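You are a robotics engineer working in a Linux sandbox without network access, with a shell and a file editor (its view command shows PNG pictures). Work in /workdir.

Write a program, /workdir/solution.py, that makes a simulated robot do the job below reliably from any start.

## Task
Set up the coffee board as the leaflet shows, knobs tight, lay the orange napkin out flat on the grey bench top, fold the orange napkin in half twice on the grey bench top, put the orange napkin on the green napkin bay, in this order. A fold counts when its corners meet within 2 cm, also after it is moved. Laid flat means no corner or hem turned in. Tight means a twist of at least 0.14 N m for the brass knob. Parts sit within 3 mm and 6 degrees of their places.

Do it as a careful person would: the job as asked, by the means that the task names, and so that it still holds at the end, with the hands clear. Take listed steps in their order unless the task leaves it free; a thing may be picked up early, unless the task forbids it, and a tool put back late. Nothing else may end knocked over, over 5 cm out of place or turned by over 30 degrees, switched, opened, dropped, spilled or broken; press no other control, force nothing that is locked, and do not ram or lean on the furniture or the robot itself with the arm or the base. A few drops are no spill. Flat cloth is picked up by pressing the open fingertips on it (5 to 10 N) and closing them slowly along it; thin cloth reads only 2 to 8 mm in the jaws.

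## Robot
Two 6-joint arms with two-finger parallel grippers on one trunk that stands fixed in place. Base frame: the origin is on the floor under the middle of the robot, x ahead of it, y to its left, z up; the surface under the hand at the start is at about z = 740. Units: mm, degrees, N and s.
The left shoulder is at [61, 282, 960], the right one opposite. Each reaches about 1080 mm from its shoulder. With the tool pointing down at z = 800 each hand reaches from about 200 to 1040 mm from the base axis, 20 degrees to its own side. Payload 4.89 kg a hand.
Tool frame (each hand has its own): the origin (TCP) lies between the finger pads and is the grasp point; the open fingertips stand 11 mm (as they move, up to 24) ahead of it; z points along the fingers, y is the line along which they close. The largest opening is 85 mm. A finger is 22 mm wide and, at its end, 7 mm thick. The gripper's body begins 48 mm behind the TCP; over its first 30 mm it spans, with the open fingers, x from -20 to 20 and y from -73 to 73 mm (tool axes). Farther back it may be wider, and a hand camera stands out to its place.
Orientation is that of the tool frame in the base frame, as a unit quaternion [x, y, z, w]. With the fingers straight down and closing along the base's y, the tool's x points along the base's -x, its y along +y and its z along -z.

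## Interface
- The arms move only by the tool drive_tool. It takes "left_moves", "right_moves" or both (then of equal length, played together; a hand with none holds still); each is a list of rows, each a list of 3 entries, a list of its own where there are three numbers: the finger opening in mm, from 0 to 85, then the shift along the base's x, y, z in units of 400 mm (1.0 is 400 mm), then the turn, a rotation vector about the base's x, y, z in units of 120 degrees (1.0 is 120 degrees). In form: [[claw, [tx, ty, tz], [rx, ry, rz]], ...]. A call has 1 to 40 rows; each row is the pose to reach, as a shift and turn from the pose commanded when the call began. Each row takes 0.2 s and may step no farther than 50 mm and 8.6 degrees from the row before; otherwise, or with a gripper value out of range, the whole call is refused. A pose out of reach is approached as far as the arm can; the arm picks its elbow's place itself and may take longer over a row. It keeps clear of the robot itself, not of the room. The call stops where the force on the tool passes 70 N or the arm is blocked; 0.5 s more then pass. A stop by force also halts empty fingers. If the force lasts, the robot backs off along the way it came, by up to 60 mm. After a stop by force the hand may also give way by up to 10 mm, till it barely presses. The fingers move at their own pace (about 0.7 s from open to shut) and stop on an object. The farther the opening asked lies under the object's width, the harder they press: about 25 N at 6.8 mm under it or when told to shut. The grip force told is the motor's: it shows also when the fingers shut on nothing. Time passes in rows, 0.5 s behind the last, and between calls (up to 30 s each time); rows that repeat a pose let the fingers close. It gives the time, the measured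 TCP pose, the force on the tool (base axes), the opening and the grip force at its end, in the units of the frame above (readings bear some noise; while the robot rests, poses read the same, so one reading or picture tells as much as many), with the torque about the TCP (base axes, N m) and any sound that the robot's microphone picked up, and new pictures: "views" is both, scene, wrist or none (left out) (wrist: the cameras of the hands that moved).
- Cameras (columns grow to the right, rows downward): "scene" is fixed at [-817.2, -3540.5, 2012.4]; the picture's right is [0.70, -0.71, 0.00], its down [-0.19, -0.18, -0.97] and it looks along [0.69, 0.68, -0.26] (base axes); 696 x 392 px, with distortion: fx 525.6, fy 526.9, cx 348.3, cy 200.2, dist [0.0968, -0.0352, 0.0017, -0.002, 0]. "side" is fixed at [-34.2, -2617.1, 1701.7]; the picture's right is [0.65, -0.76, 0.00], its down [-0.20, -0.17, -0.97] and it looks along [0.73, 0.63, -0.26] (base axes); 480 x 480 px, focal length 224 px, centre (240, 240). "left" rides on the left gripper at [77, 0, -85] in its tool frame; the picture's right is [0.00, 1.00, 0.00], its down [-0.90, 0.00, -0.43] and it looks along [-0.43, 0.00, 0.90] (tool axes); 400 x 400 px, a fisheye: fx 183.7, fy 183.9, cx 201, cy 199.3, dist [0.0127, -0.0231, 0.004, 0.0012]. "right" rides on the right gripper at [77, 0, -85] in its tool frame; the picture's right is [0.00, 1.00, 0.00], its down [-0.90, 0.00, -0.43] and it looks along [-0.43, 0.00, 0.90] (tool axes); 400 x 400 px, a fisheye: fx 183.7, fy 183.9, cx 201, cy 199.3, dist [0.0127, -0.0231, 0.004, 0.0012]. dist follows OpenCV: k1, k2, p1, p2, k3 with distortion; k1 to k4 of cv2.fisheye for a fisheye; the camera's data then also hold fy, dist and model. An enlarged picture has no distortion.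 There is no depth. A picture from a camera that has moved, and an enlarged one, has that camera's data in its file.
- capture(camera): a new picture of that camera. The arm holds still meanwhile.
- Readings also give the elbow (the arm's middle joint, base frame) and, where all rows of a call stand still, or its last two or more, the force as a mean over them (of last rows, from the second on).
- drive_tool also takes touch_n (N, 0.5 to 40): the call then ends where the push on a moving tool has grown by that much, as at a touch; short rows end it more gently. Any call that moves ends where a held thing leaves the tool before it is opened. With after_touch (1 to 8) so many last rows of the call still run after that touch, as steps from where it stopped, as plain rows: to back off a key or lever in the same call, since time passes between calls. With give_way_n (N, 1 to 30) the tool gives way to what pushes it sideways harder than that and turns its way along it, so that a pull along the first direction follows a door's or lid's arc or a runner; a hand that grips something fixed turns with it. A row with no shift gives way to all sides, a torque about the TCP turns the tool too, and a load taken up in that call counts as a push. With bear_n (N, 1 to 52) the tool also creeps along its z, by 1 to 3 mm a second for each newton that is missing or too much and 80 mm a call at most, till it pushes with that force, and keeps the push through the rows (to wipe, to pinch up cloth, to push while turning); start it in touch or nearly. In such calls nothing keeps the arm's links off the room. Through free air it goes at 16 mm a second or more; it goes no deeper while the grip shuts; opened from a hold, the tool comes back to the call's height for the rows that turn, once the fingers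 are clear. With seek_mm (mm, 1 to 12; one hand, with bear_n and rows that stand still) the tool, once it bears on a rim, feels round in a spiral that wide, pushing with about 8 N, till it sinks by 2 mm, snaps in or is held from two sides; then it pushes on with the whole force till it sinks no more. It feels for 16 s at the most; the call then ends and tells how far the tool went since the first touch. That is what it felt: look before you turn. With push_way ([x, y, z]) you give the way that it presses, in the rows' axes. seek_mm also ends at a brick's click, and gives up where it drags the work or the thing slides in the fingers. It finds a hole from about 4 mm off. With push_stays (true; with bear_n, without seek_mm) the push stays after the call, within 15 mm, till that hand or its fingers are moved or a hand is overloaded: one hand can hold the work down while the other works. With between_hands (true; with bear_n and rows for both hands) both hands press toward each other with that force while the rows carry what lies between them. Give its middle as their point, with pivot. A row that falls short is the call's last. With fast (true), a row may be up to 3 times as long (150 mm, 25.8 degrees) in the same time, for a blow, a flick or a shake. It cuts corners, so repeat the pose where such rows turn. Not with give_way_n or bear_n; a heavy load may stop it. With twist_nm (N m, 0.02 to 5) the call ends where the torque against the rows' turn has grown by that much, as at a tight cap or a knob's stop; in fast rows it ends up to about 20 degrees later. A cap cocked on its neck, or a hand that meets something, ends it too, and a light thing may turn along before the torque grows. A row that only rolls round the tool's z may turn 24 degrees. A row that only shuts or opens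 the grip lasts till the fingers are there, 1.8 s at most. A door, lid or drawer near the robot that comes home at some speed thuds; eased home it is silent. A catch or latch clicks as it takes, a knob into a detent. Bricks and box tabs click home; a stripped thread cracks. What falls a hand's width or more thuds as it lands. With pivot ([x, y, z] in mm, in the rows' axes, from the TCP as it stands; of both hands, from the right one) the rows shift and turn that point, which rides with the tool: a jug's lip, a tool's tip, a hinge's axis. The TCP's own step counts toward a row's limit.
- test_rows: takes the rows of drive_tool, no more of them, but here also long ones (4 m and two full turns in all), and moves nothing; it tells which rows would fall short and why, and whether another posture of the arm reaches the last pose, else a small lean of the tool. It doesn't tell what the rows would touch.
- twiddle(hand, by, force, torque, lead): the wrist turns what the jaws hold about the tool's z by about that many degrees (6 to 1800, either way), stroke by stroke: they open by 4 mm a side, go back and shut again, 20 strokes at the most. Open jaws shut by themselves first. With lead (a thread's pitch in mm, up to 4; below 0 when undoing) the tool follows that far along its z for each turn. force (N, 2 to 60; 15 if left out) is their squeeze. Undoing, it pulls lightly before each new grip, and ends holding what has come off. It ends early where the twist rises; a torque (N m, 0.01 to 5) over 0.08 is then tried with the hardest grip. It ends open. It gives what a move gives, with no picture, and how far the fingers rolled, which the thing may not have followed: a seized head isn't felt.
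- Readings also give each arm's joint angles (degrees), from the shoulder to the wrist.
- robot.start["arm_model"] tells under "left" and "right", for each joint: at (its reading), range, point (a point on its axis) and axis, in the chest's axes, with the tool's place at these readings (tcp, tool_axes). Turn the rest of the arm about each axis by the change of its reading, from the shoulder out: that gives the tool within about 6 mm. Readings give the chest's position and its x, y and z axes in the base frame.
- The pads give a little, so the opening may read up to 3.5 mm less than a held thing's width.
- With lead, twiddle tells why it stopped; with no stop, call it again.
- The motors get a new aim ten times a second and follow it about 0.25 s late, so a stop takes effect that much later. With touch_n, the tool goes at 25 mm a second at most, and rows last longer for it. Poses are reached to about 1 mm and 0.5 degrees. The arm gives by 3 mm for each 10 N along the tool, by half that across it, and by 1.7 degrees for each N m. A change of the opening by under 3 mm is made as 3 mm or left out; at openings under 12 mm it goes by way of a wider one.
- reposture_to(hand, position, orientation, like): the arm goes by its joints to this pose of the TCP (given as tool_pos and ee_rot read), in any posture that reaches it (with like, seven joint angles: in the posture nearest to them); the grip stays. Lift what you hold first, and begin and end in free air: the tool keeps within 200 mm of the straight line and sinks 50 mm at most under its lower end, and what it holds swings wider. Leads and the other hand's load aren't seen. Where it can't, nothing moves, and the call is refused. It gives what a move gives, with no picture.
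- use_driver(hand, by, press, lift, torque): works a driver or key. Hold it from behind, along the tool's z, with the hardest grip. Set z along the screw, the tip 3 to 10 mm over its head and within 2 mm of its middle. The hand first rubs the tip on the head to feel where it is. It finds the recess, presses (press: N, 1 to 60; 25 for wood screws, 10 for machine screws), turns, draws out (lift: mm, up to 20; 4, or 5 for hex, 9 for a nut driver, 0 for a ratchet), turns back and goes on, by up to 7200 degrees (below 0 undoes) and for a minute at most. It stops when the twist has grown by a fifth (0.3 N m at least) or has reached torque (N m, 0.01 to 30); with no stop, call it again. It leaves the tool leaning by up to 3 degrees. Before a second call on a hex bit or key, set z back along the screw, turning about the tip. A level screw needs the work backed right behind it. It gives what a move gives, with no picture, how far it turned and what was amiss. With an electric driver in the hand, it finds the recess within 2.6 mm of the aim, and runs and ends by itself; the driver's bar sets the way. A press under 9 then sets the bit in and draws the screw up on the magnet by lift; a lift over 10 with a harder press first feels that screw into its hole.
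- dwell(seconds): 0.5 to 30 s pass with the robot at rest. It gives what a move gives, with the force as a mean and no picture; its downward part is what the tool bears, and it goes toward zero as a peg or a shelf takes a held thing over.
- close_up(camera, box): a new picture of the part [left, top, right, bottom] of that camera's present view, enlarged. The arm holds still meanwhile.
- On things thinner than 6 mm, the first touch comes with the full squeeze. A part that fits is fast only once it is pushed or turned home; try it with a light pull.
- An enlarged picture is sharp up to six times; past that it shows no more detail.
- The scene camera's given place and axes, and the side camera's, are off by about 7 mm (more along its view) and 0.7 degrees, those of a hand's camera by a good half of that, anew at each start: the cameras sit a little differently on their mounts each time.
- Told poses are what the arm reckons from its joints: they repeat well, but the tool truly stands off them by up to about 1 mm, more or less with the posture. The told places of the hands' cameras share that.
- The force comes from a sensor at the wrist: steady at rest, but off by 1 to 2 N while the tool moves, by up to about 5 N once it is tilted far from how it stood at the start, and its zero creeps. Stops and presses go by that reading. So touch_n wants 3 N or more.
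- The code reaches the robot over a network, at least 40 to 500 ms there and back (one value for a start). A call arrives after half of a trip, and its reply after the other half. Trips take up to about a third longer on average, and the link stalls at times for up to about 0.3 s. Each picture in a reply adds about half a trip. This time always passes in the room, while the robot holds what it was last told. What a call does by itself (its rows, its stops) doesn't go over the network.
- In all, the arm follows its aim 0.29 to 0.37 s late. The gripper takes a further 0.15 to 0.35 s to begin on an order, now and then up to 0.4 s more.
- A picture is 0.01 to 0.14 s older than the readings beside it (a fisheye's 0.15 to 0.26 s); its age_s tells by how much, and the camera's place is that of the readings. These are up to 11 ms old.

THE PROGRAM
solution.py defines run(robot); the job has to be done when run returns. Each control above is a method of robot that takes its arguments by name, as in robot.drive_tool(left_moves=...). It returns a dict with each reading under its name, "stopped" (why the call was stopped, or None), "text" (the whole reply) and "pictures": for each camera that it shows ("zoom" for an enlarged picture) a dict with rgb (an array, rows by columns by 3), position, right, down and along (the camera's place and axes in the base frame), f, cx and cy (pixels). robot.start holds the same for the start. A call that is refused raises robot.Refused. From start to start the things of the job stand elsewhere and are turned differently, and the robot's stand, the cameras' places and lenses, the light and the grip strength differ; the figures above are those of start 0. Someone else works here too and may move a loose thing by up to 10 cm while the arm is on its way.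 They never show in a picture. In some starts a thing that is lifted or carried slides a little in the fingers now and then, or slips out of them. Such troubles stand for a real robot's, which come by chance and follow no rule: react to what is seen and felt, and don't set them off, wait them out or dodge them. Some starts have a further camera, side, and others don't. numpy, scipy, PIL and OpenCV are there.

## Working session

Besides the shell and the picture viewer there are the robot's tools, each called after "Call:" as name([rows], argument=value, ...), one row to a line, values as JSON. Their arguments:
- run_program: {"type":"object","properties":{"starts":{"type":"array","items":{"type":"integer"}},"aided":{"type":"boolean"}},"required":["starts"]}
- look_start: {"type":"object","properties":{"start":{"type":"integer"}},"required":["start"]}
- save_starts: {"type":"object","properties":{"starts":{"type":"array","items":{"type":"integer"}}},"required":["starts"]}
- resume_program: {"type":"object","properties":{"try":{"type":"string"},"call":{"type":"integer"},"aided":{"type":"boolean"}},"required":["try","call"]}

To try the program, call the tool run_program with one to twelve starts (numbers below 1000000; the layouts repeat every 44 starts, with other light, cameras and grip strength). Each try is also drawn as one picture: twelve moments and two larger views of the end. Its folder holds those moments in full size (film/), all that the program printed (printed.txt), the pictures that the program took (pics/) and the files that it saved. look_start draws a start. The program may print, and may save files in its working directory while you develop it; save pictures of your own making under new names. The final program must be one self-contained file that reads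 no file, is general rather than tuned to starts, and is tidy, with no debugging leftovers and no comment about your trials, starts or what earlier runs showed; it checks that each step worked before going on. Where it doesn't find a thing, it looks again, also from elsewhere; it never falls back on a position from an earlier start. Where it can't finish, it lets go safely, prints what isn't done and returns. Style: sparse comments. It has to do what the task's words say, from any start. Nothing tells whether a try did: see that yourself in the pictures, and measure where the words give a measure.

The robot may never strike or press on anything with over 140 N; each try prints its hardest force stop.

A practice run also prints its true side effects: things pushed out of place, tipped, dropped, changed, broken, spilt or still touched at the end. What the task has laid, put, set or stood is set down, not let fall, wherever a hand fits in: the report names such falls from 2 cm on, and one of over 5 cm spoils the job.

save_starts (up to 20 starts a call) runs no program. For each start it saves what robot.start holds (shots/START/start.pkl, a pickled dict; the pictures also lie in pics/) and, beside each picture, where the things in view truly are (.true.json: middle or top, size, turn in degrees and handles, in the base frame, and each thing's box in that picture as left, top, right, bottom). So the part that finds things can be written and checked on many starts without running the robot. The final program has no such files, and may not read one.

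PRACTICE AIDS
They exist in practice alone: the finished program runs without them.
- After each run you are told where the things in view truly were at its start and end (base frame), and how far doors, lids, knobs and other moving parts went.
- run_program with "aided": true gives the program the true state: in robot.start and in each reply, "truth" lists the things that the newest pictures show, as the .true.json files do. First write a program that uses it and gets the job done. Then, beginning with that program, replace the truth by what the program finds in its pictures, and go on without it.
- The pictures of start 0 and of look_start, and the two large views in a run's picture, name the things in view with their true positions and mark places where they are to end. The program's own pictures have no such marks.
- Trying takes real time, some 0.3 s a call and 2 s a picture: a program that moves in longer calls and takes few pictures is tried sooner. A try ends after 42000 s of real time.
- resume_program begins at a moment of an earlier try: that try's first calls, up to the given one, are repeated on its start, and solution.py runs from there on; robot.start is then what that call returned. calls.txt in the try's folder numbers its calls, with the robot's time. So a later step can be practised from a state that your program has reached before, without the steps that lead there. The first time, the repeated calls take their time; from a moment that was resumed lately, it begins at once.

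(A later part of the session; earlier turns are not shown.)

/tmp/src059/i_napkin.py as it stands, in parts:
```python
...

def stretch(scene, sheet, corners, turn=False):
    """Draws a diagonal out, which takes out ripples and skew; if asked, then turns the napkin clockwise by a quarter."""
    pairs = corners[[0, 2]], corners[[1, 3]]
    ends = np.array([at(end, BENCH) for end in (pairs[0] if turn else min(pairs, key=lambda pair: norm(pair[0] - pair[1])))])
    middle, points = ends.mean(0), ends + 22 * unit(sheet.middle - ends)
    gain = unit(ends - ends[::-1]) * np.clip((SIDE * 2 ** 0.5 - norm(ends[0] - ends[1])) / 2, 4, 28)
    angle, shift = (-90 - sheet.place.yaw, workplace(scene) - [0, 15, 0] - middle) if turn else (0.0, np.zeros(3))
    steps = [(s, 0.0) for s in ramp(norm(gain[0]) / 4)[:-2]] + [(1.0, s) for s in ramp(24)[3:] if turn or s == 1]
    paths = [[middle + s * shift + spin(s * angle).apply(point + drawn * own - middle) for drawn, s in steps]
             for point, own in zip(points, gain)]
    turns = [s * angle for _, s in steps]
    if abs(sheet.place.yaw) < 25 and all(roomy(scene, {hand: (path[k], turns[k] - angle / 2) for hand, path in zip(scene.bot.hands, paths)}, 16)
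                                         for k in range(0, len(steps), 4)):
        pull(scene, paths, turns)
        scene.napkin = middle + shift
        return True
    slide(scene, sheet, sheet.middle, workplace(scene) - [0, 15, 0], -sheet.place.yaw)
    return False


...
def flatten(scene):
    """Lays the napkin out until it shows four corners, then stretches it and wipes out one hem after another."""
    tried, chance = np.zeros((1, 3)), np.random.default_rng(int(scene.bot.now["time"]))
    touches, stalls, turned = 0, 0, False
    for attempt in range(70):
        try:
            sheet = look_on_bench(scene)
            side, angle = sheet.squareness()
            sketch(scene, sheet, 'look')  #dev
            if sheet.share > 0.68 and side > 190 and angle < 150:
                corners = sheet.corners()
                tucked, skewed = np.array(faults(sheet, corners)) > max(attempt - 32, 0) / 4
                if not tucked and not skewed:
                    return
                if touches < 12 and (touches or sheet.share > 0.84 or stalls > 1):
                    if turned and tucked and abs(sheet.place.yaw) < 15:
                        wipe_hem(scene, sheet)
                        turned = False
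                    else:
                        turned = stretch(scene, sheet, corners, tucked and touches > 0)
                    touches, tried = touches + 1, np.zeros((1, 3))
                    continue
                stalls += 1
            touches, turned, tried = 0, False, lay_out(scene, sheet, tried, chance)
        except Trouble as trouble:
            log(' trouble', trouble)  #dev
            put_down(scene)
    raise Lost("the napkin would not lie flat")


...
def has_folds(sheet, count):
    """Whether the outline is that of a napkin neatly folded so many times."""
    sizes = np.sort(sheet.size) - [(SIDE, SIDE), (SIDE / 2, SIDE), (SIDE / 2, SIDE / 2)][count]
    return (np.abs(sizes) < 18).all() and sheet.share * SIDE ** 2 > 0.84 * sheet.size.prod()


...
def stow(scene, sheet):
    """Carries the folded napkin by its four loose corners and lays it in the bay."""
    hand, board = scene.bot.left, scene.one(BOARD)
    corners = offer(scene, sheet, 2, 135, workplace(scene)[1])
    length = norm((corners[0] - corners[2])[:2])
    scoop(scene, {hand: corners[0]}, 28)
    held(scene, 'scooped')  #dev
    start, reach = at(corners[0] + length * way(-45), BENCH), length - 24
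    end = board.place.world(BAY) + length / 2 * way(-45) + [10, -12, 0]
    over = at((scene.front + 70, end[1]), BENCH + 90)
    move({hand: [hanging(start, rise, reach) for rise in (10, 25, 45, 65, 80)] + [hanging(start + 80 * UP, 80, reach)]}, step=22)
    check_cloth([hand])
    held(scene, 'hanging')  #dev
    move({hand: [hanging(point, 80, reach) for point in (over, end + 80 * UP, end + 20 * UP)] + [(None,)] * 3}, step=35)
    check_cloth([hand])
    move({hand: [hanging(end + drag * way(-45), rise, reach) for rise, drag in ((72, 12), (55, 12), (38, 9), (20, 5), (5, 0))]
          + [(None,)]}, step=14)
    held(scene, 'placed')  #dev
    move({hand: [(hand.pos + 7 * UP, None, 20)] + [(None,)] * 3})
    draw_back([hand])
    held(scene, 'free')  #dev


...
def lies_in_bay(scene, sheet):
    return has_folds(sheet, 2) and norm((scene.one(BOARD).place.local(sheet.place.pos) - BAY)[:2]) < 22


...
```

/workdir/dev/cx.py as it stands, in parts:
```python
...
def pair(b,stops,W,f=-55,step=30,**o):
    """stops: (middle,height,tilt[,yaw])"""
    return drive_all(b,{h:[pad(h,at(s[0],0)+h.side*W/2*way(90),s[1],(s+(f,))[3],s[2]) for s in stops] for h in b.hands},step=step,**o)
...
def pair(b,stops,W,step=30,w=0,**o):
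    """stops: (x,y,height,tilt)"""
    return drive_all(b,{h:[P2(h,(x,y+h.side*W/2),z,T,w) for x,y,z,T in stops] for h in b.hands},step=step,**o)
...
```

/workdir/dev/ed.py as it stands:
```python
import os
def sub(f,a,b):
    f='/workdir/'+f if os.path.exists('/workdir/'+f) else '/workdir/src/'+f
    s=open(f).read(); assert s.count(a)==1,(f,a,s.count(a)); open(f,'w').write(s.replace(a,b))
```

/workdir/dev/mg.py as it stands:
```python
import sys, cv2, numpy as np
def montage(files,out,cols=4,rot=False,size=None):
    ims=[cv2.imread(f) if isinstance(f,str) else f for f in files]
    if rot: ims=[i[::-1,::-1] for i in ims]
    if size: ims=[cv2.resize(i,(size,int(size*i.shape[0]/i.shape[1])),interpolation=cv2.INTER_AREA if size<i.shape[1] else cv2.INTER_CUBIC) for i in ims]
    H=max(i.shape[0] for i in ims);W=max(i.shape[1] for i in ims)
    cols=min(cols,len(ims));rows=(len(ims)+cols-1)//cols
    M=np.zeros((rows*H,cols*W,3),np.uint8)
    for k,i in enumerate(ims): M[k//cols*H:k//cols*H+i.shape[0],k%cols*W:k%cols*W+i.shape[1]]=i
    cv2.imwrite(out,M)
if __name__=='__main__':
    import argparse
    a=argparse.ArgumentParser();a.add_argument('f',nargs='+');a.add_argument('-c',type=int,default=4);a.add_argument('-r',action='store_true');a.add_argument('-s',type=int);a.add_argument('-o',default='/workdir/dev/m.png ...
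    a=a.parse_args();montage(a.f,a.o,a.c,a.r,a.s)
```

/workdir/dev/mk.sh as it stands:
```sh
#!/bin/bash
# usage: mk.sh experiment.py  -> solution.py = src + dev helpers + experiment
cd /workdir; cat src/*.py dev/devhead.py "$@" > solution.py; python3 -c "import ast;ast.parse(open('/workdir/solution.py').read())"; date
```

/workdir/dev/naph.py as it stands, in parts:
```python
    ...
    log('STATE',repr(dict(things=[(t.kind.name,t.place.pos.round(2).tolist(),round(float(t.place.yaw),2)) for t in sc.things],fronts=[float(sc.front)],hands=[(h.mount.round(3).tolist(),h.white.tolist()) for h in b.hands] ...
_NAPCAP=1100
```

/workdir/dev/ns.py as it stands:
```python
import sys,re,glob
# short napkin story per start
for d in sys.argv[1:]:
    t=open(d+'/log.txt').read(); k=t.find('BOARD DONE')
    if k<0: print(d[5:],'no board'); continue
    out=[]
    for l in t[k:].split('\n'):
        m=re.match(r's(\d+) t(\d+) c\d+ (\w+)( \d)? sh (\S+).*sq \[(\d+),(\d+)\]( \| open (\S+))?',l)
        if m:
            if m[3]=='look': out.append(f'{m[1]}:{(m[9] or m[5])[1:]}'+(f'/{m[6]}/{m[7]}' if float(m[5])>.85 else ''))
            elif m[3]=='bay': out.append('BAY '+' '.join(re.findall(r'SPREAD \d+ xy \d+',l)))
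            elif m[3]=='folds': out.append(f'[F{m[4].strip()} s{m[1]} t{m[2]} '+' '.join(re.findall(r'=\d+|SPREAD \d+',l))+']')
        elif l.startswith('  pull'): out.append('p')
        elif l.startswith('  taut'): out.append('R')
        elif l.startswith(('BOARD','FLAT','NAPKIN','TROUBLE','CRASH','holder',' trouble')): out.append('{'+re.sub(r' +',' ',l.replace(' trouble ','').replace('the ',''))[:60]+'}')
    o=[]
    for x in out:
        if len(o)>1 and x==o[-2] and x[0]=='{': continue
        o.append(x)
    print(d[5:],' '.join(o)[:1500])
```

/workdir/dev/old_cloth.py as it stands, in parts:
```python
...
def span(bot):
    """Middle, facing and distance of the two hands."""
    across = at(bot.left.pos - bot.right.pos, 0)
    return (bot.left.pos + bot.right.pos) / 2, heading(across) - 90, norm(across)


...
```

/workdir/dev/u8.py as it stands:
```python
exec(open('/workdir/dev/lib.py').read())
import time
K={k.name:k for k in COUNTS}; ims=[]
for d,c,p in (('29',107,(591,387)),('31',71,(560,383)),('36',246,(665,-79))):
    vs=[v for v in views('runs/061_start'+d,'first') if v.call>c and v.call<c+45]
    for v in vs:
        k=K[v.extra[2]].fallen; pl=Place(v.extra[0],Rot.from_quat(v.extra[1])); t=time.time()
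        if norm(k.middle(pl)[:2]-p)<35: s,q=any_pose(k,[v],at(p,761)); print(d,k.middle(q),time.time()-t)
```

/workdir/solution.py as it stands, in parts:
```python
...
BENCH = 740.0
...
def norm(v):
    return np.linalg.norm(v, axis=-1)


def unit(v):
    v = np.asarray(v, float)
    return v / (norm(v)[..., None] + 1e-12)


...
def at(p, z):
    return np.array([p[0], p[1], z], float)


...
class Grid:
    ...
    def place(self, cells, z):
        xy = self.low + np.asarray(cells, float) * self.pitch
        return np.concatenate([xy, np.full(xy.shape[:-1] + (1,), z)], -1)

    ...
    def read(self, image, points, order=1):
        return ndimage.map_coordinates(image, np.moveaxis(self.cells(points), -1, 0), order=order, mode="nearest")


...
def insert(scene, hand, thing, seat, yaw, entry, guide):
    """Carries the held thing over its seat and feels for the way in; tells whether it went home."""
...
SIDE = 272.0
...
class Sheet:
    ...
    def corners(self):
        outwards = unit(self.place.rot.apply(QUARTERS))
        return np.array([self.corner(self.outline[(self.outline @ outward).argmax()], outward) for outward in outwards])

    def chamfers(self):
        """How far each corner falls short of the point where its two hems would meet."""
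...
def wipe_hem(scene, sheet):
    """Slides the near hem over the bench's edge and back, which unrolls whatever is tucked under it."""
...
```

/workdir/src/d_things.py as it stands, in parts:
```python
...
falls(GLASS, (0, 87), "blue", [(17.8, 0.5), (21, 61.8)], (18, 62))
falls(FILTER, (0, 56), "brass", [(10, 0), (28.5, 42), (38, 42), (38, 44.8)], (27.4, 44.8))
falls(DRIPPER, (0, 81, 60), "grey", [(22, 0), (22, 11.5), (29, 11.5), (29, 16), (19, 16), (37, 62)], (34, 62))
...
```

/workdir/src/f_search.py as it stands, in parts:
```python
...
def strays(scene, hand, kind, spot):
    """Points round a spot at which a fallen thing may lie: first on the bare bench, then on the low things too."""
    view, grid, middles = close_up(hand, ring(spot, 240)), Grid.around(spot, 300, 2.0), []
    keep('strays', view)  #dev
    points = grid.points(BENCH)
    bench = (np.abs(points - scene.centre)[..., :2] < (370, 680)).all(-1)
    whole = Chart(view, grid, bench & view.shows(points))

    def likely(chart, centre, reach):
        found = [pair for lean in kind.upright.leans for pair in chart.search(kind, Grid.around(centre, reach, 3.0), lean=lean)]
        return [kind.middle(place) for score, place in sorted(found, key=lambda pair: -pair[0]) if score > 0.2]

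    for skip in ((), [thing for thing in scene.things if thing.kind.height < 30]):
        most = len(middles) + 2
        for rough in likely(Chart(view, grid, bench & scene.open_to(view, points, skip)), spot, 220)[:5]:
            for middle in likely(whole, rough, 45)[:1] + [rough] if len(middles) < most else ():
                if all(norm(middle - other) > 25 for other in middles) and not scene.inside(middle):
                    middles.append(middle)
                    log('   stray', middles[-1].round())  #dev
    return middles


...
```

```bash
cd /workdir && sed -i 's/falls(FILTER, (0, 56),/falls(FILTER, (0, 56, 38),/' src/d_things.py && sed -i 's/close_up(hand, ring(spot, 240)), Grid.around(spot, 300, 2.0)/close_up(hand, ring(spot, 205)), Grid.around(spot, 300, 2.0)/' src/f_search.py && python3 dev/u8.py | head -6; python3 dev/ns.py runs/059_start48 runs/059_start27 | cut -c1-1500
```

```text
   poses [591. 387. 761.] [(0.3, 27, 35), (0.29, 54, 40), (1.13, 39, 26)] flipped 0.05 colour 0.5555555555555556
29 [576.56 380.14 764.03] 2.389366865158081
   poses [591. 387. 761.] [(0.25, 12, -29), (0.58, 56, -139), (1.0, 39, 26)] flipped 0.06 colour 0.5
29 [576.31 380.33 762.18] 2.4649457931518555
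   poses [591. 387. 761.] [(0.25, 4, 86), (0.82, 59, 140), (0.94, 39, 26)] flipped 0.05 colour 0.4444444444444444
29 [576.62 379.63 763.91] 2.2743265628814697
059_start48 {BOARD DONE 861.8 c341} {holder at [ 916.55 -360.72 740. ] 78.87 for [ 916.21 -360.91} 1:.32 R 3:.61 R 5:.96/260/110 p 6:.0/268/106 {FLAT 972.0} [F0 s7 t974 ] [F1 s10 t1053 =3 =4] [F2 s13 t1131 SPREAD 25] 14:.28 R 16:.39 R 18:.52 20:.52 R 22:.45 R 24:.45 R 26:.89/239/100 p 27:.93/245/100 28:.93/245/100 p 29:.93/246/97 30:.94/242/100 p 31:.91/242/98 32:.94/245/99 p 33:.95/246/97 34:.96/248/94 p 35:.95/245/99 36:.96/247/97 p 37:.95/247/100 38:.94/243/99 R 40:.85/223/122 p 41:.92/233/97 42:.96/244/100 p 43:.93/243/99 44:.95/244/97 p 45:.95/245/98 46:.97/247/102 p 47:.95/242/96 48:.96/248/97 p 49:.96/246/97 50:.95/243/97 p 51:.93/244/98 52:.97/245/97 R 54:.87/246/100 p 55:.95/248/99 {CRASH capped}
059_start27 {BOARD DONE 896.0 c330} {holder at [ 818.7 -357.19 740. ] 73.39 for [ 819.24 -357.04 } 1:.35 R 3:.68 R 5:.91/225/161 R 7:.91/218/152 R 9:.95/222/147 p 10:.96/232/147 11:.96/243/150 12:.95/240/150 R 14:.95/223/149 p 15:.94/241/134 16:.98/246/136 17:.98/255/150 p 18:.97/256/145 19:.97/259/145 p 20:.93/238/130 21:.96/260/111 p 22:.98/262/109 23:.98/263/106 {FLAT 1351.8} [F0 s24 t1354 ] [F1 s27 t1432 =19 =4] [F2 s30 t1509 SPREAD 16] BAY SPREAD 19 xy 18 33:.2 35:.22 37:.28 R 39:.47 R 41:.48 R 43:.51 45:.5 R 47:.47 R 49:.48 R 51:.68 R 53:.81 R 55:.82 {CRASH capped}
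```

```bash
cd /workdir && sed -n '/^s10 /,/^s14 /p' runs/059_start48/log.txt | cut -c1-230; sed -n '/^s27 /,/^s33 /p' runs/059_start27/log.txt | grep -E '^s|bay' | cut -c1-230; sed -n '/^s33 /,/^s36 /p' runs/059_start48/log.txt | cut -c1-200; python3 dev/mg.py runs/059_start48/s{13,34,46,55}_*.png runs/059_start27/s{10,17,23,27,30,31,32}_*.png -c 6 -s 230
```

```text
s10 t1053 c426 folds 1 sh 0.51 size [139,278] yaw -2 at [645,-297] sq [132,100] | open 0.5 PAIRS [-2,2,2]=3 [-2,-1,3]=4 top 7
s11 t1075 c434 lined sh 0.51 size [276,139] yaw -2 at [689,-238] sq [132,96] | open 0.51 PAIRS [-2,-2,3]=4 [0,-2,2]=3 top 7
   edge x [-20,249,250,-24] true-est [[0,3,-5],[-1,1,2]] [[5,0,-2],[5,-1,0]] [[4,133,0]] [[3,134,5]]
  scoop [(2.1, array([  0.8, -12.5,   2.6])), (2.3, array([-1.7, 11.1,  2.5]))]
   scooped c443 [0,11,-31]#0 [-77,22,68]#0 [2.1, 2.3] PAIRS [0,-1,2]=2 [-1,1,2]=2 top 26
   expected x [173,174] true-est [[11,1,1],[12,0,4]] [[11,134,4]]
   far x [183,179] true-est [[1,1,-1],[2,0,2]] [[6,135,2]]
   placed c448 [4,-9,-30]#0 [-44,-44,83]#2 [2.1, 2.1] SPREAD 38 xy 20 [[-8,2,34],[9,-2,1],[9,-4,4],[-9,5,34]][703,-167] top 34
   free c452 [] SPREAD 25 xy 25 [[-3,10,2],[2,-10,1],[2,-12,2],[0,12,1]][710,-158] top 15
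s13 t1131 c455 folds 2 sh 0.27 size [141,158] yaw 3 at [650,-230] sq [122,113] | open 0.28 SPREAD 25 xy 25 [[-3,10,2],[2,-10,1],[2,-12,2],[0,12,1]][710,-158] top 15
s14 t1133 c458 look sh 0.27 size [141,156] yaw 6 at [647,-232] sq [120,121] | open 0.28 SPREAD 25 xy 25 [[-3,10,2],[2,-10,1],[2,-12,2],[0,12,1]][710,-158] top 15
s27 t1432 c555 folds 1 sh 0.51 size [138,277] yaw 1 at [545,-205] sq [130,99] | open 0.52 PAIRS [-3,-8,17]=19 [-4,-2,0]=4 top 18
s28 t1453 c563 lined sh 0.51 size [279,137] yaw -2 at [589,-145] sq [130,99] | open 0.51 PAIRS [8,-4,17]=19 [1,-3,0]=3 top 18
s30 t1509 c584 folds 2 sh 0.26 size [139,144] yaw 0 at [537,-140] sq [128,103] | open 0.26 SPREAD 16 xy 14 [[4,-7,1],[-4,4,1],[-2,5,10],[3,-3,1]][603,-71] top 13
s31 t1530 c592 lined sh 0.26 size [144,140] yaw -1 at [521,-71] sq [128,114] | open 0.27 SPREAD 17 xy 14 [[6,4,1],[-4,-4,1],[-6,-3,10],[4,3,1]][454,-2] top 13
s32 t1587 c609 bay sh 0.24 size [142,150] yaw -0 at [692,430] sq [118,115] | open 0.24 SPREAD 19 xy 18 [[8,2,20],[-2,-3,11],[-9,-3,27],[4,3,16]][655,493] top 32
  bay [-11.06 -11.86  -8.  ] True
s33 t1625 c624 look sh 0.19 size [136,124] yaw -12 at [692,5] sq [98,103] | open 0.2 SPREAD 33 xy 30 [[2,-2,1],[-1,0,3],[3,15,18],[-3,-14,4]][642,66] top 41
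s33 t1496 c606 look sh 0.96 size [274,276] yaw 1 at [682,-155] sq [246,97] | open 0.95 sides [277,249,277,275] diag 380 382 z [1,1,2,3]
   est [273. 271. 273. 248.] [376. 377.] [3. 2. 2. 5.]
s34 t1524 c618 look sh 0.97 size [274,276] yaw 3 at [686,-154] sq [248,94] | open 0.96 sides [277,251,276,274] diag 384 379 z [1,1,2,2]
   est [272. 269. 272. 249.] [378. 373.] [2. 2. 1. 5.]
  pull -92.64 [array([-0.4,  1. ,  4.9]), array([ 1.1, -0.9,  4.5])]
s35 t1539 c625 look sh 0.95 size [275,274] yaw -1 at [687,-156] sq [245,99] | open 0.95 sides [278,248,276,273] diag 390 369 z [1,1,2,2]
   est [246. 271. 269. 273.] [364. 384.] [7. 6. 1. 2.]
s36 t1567 c637 look sh 0.97 size [276,274] yaw -0 at [686,-159] sq [247,97] | open 0.96 sides [278,251,275,277] diag 386 378 z [1,1,3,3]
```

View /workdir/dev/m.png

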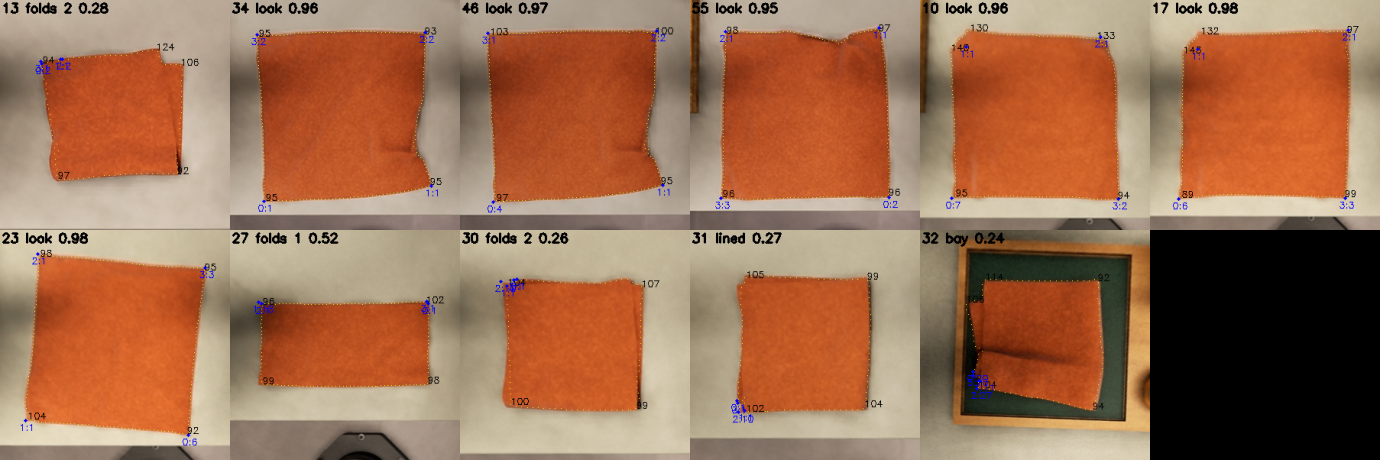

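```bash
cd /workdir && for d in runs/05[89]_*; do grep -E 'folds 2| bay ' $d/log.txt | sed -E 's/.*folds 2 sh ([0-9.]+) size (\S+).*(SPREAD [0-9]+).*/F2 \2 \3/; s/.* bay sh ([0-9.]+) size (\S+) yaw (\S+).*(SPREAD [0-9]+ xy [0-9]+).*(top.*)/BAY \1 \2 \4 \5/; s/  bay \[ *(\S+) +(\S+).*\]/@\1,\2/' | tr '\n' ' ' | sed "s|^|${d:5} |"; echo; done | grep -v '^$' | cut -c1-260
```

```text
058_start15 F2 [136,137] SPREAD 9 BAY 0.27 [144,147] SPREAD 17 xy 11 top 26 @-14.56,-10.91 True 
058_start16 F2 [136,140] SPREAD 10 BAY 0.25 [144,136] SPREAD 14 xy 10 top 27 @0.25,6.29 False 
058_start17 F2 [139,137] SPREAD 6 BAY 0.24 [141,142] SPREAD 10 xy 9 top 37 @1.44,-4.86 False 
058_start20 F2 [138,138] SPREAD 20 BAY 0.26 [141,139] SPREAD 19 xy 7 top 27 @-0.25,-5. False 
058_start3 F2 [139,138] SPREAD 10 BAY 0.28 [146,145] SPREAD 18 xy 17 top 34 @0.15,-0.35 False 
058_start7 F2 [137,138] SPREAD 4 BAY 0.27 [144,141] SPREAD 7 xy 6 top 22 @-1.2,0.32 False 
058_start9 F2 [140,138] SPREAD 10 BAY 0.27 [142,143] SPREAD 10 xy 8 top 22 @0.55,-0.58 False 
059_start22 F2 [139,137] SPREAD 5 BAY 0.27 [143,142] SPREAD 7 xy 6 top 23 @-0.76,3.84 False BAY 0.27 [143,143] SPREAD 6 xy 6 top 23 @-1.19,3.83 False 
059_start23 F2 [140,139] SPREAD 12 BAY 0.27 [145,140] SPREAD 16 xy 15 top 34 @-4.89,-1.61 False BAY 0.27 [146,140] SPREAD 16 xy 15 top 34 @-4.45,-1.46 False 
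059_start24 F2 [140,151] SPREAD 22 BAY 0.26 [141,142] SPREAD 11 xy 7 top 24 @-4.41,0.05 False BAY 0.26 [141,142] SPREAD 8 xy 7 top 22 @-3.87,-0.37 False 
059_start25 F2 [138,141] SPREAD 13 BAY 0.27 [148,141] SPREAD 16 xy 10 top 28 @-0.73,1.8 False BAY 0.27 [148,141] SPREAD 15 xy 9 top 28 @-0.76,1.68 False 
059_start27 F2 [139,144] SPREAD 16 BAY 0.24 [142,150] SPREAD 19 xy 18 top 32 @-11.06,-11.86 True 
059_start30 F2 [137,139] SPREAD 4 BAY 0.26 [142,141] SPREAD 12 xy 11 top 29 @-9.4,-11.24 False BAY 0.26 [141,141] SPREAD 9 xy 8 top 23 @-9.14,-10.5 True 
059_start38 F2 [138,139] SPREAD 9 BAY 0.26 [142,141] SPREAD 13 xy 11 top 23 @0.9,2.48 False BAY 0.26 [143,142] SPREAD 13 xy 11 top 23 @0.66,2.24 False 
059_start48 F2 [141,158] SPREAD 25 
059_start77 F2 [138,147] SPREAD 19 BAY 0.27 [146,142] SPREAD 17 xy 17 top 32 @-2.72,7.06 False BAY 0.27 [147,142] SPREAD 16 xy 16 top 32 @-2.96,6.29 False 
```

```bash
cd /workdir && cat > /tmp/e6.py <<'EOF'
import sys; sys.path.insert(0,'/workdir/dev')
from ed import sub
sub('i_napkin.py','''def stretch(scene, sheet, corners, turn=False):
    """Draws a diagonal out, which takes out ripples and skew; if asked, then turns the napkin clockwise by a quarter."""
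    pairs = corners[[0, 2]], corners[[1, 3]]
    ends = np.array([at(end, BENCH) for end in (pairs[0] if turn else min(pairs, key=lambda pair: norm(pair[0] - pair[1])))])
    middle, points = ends.mean(0), ends + 22 * unit(sheet.middle - ends)
    gain = unit(ends - ends[::-1]) * np.clip((SIDE * 2 ** 0.5 - norm(ends[0] - ends[1])) / 2, 4, 28)
''','''def stretch(scene, sheet, ends, length, turn=False):
    """Draws two corners apart, which takes out ripples and skew; if asked, then turns the napkin clockwise by a quarter."""
    ends = np.array([at(end, BENCH) for end in ends])
    middle, points = ends.mean(0), ends + 22 * unit(sheet.middle - ends)
    gain = unit(ends - ends[::-1]) * np.clip((length - span(ends)) / 2, 4, 28)
''')
sub('i_napkin.py','''def stretch(''','''def span(ends):
    return norm((ends[0] - ends[1])[:2])


def stretch(''')
sub('i_napkin.py','''    touches, stalls, turned = 0, 0, False
''','''    touches, stalls, turned, drawn = 0, 0, False, False
''')
sub('i_napkin.py','''                if touches < 12 and (touches or sheet.share > 0.84 or stalls > 1):
                    if turned and tucked and abs(sheet.place.yaw) < 15:
                        wipe_hem(scene, sheet)
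                        turned = False
                    else:
                        turned = stretch(scene, sheet, corners, tucked and touches > 0)
''','''                if touches < 14 and (touches or sheet.share > 0.84 or stalls > 1):
                    hem = min([0, 3], [1, 2], key=lambda pair: span(corners[pair]))
                    if touches and not drawn and span(corners[hem]) < 258 and sheet.chamfers()[hem].max() < 7.5:
                        stretch(scene, sheet, corners[hem], SIDE + 8)
                        drawn = True
                    elif turned and tucked and abs(sheet.place.yaw) < 15:
                        wipe_hem(scene, sheet)
                        turned = False
                    elif tucked and touches:
                        turned, drawn = stretch(scene, sheet, corners[::2], SIDE * 2 ** 0.5, True), False
                    else:
                        stretch(scene, sheet, min(corners[::2], corners[1::2], key=span), SIDE * 2 ** 0.5)
''')
sub('i_napkin.py','touches, turned, tried = 0, False, lay_out','touches, turned, drawn, tried = 0, False, False, lay_out')
sub('i_napkin.py','+ [10, -12, 0]','+ [13, -15, 0]')
sub('i_napkin.py','''    return has_folds(sheet, 2) and norm(''','''    return has_folds(sheet, 2) and sheet.size.max() < 151 and norm(''')
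EOF
python3 /tmp/e6.py; sed -i 's/_NAPCAP=1100/_NAPCAP=1500/' dev/naph.py; dev/mk.sh dev/naph.py dev/full.py; python3 -c "exec(open('/workdir/solution.py').read())"; cat dev/sumb.sh
```

```text
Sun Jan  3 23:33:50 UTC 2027
#!/bin/bash
for d in runs/$1_start*; do echo "== $d"; grep -h -E '^ trouble|^refind|^ seek|^BOARD|^holder|Lost|Trouble|Error|^missing \[.+\]|^front' $d/log.txt | cut -c1-${2:-170} | uniq -c | head -${3:-14}; done
```

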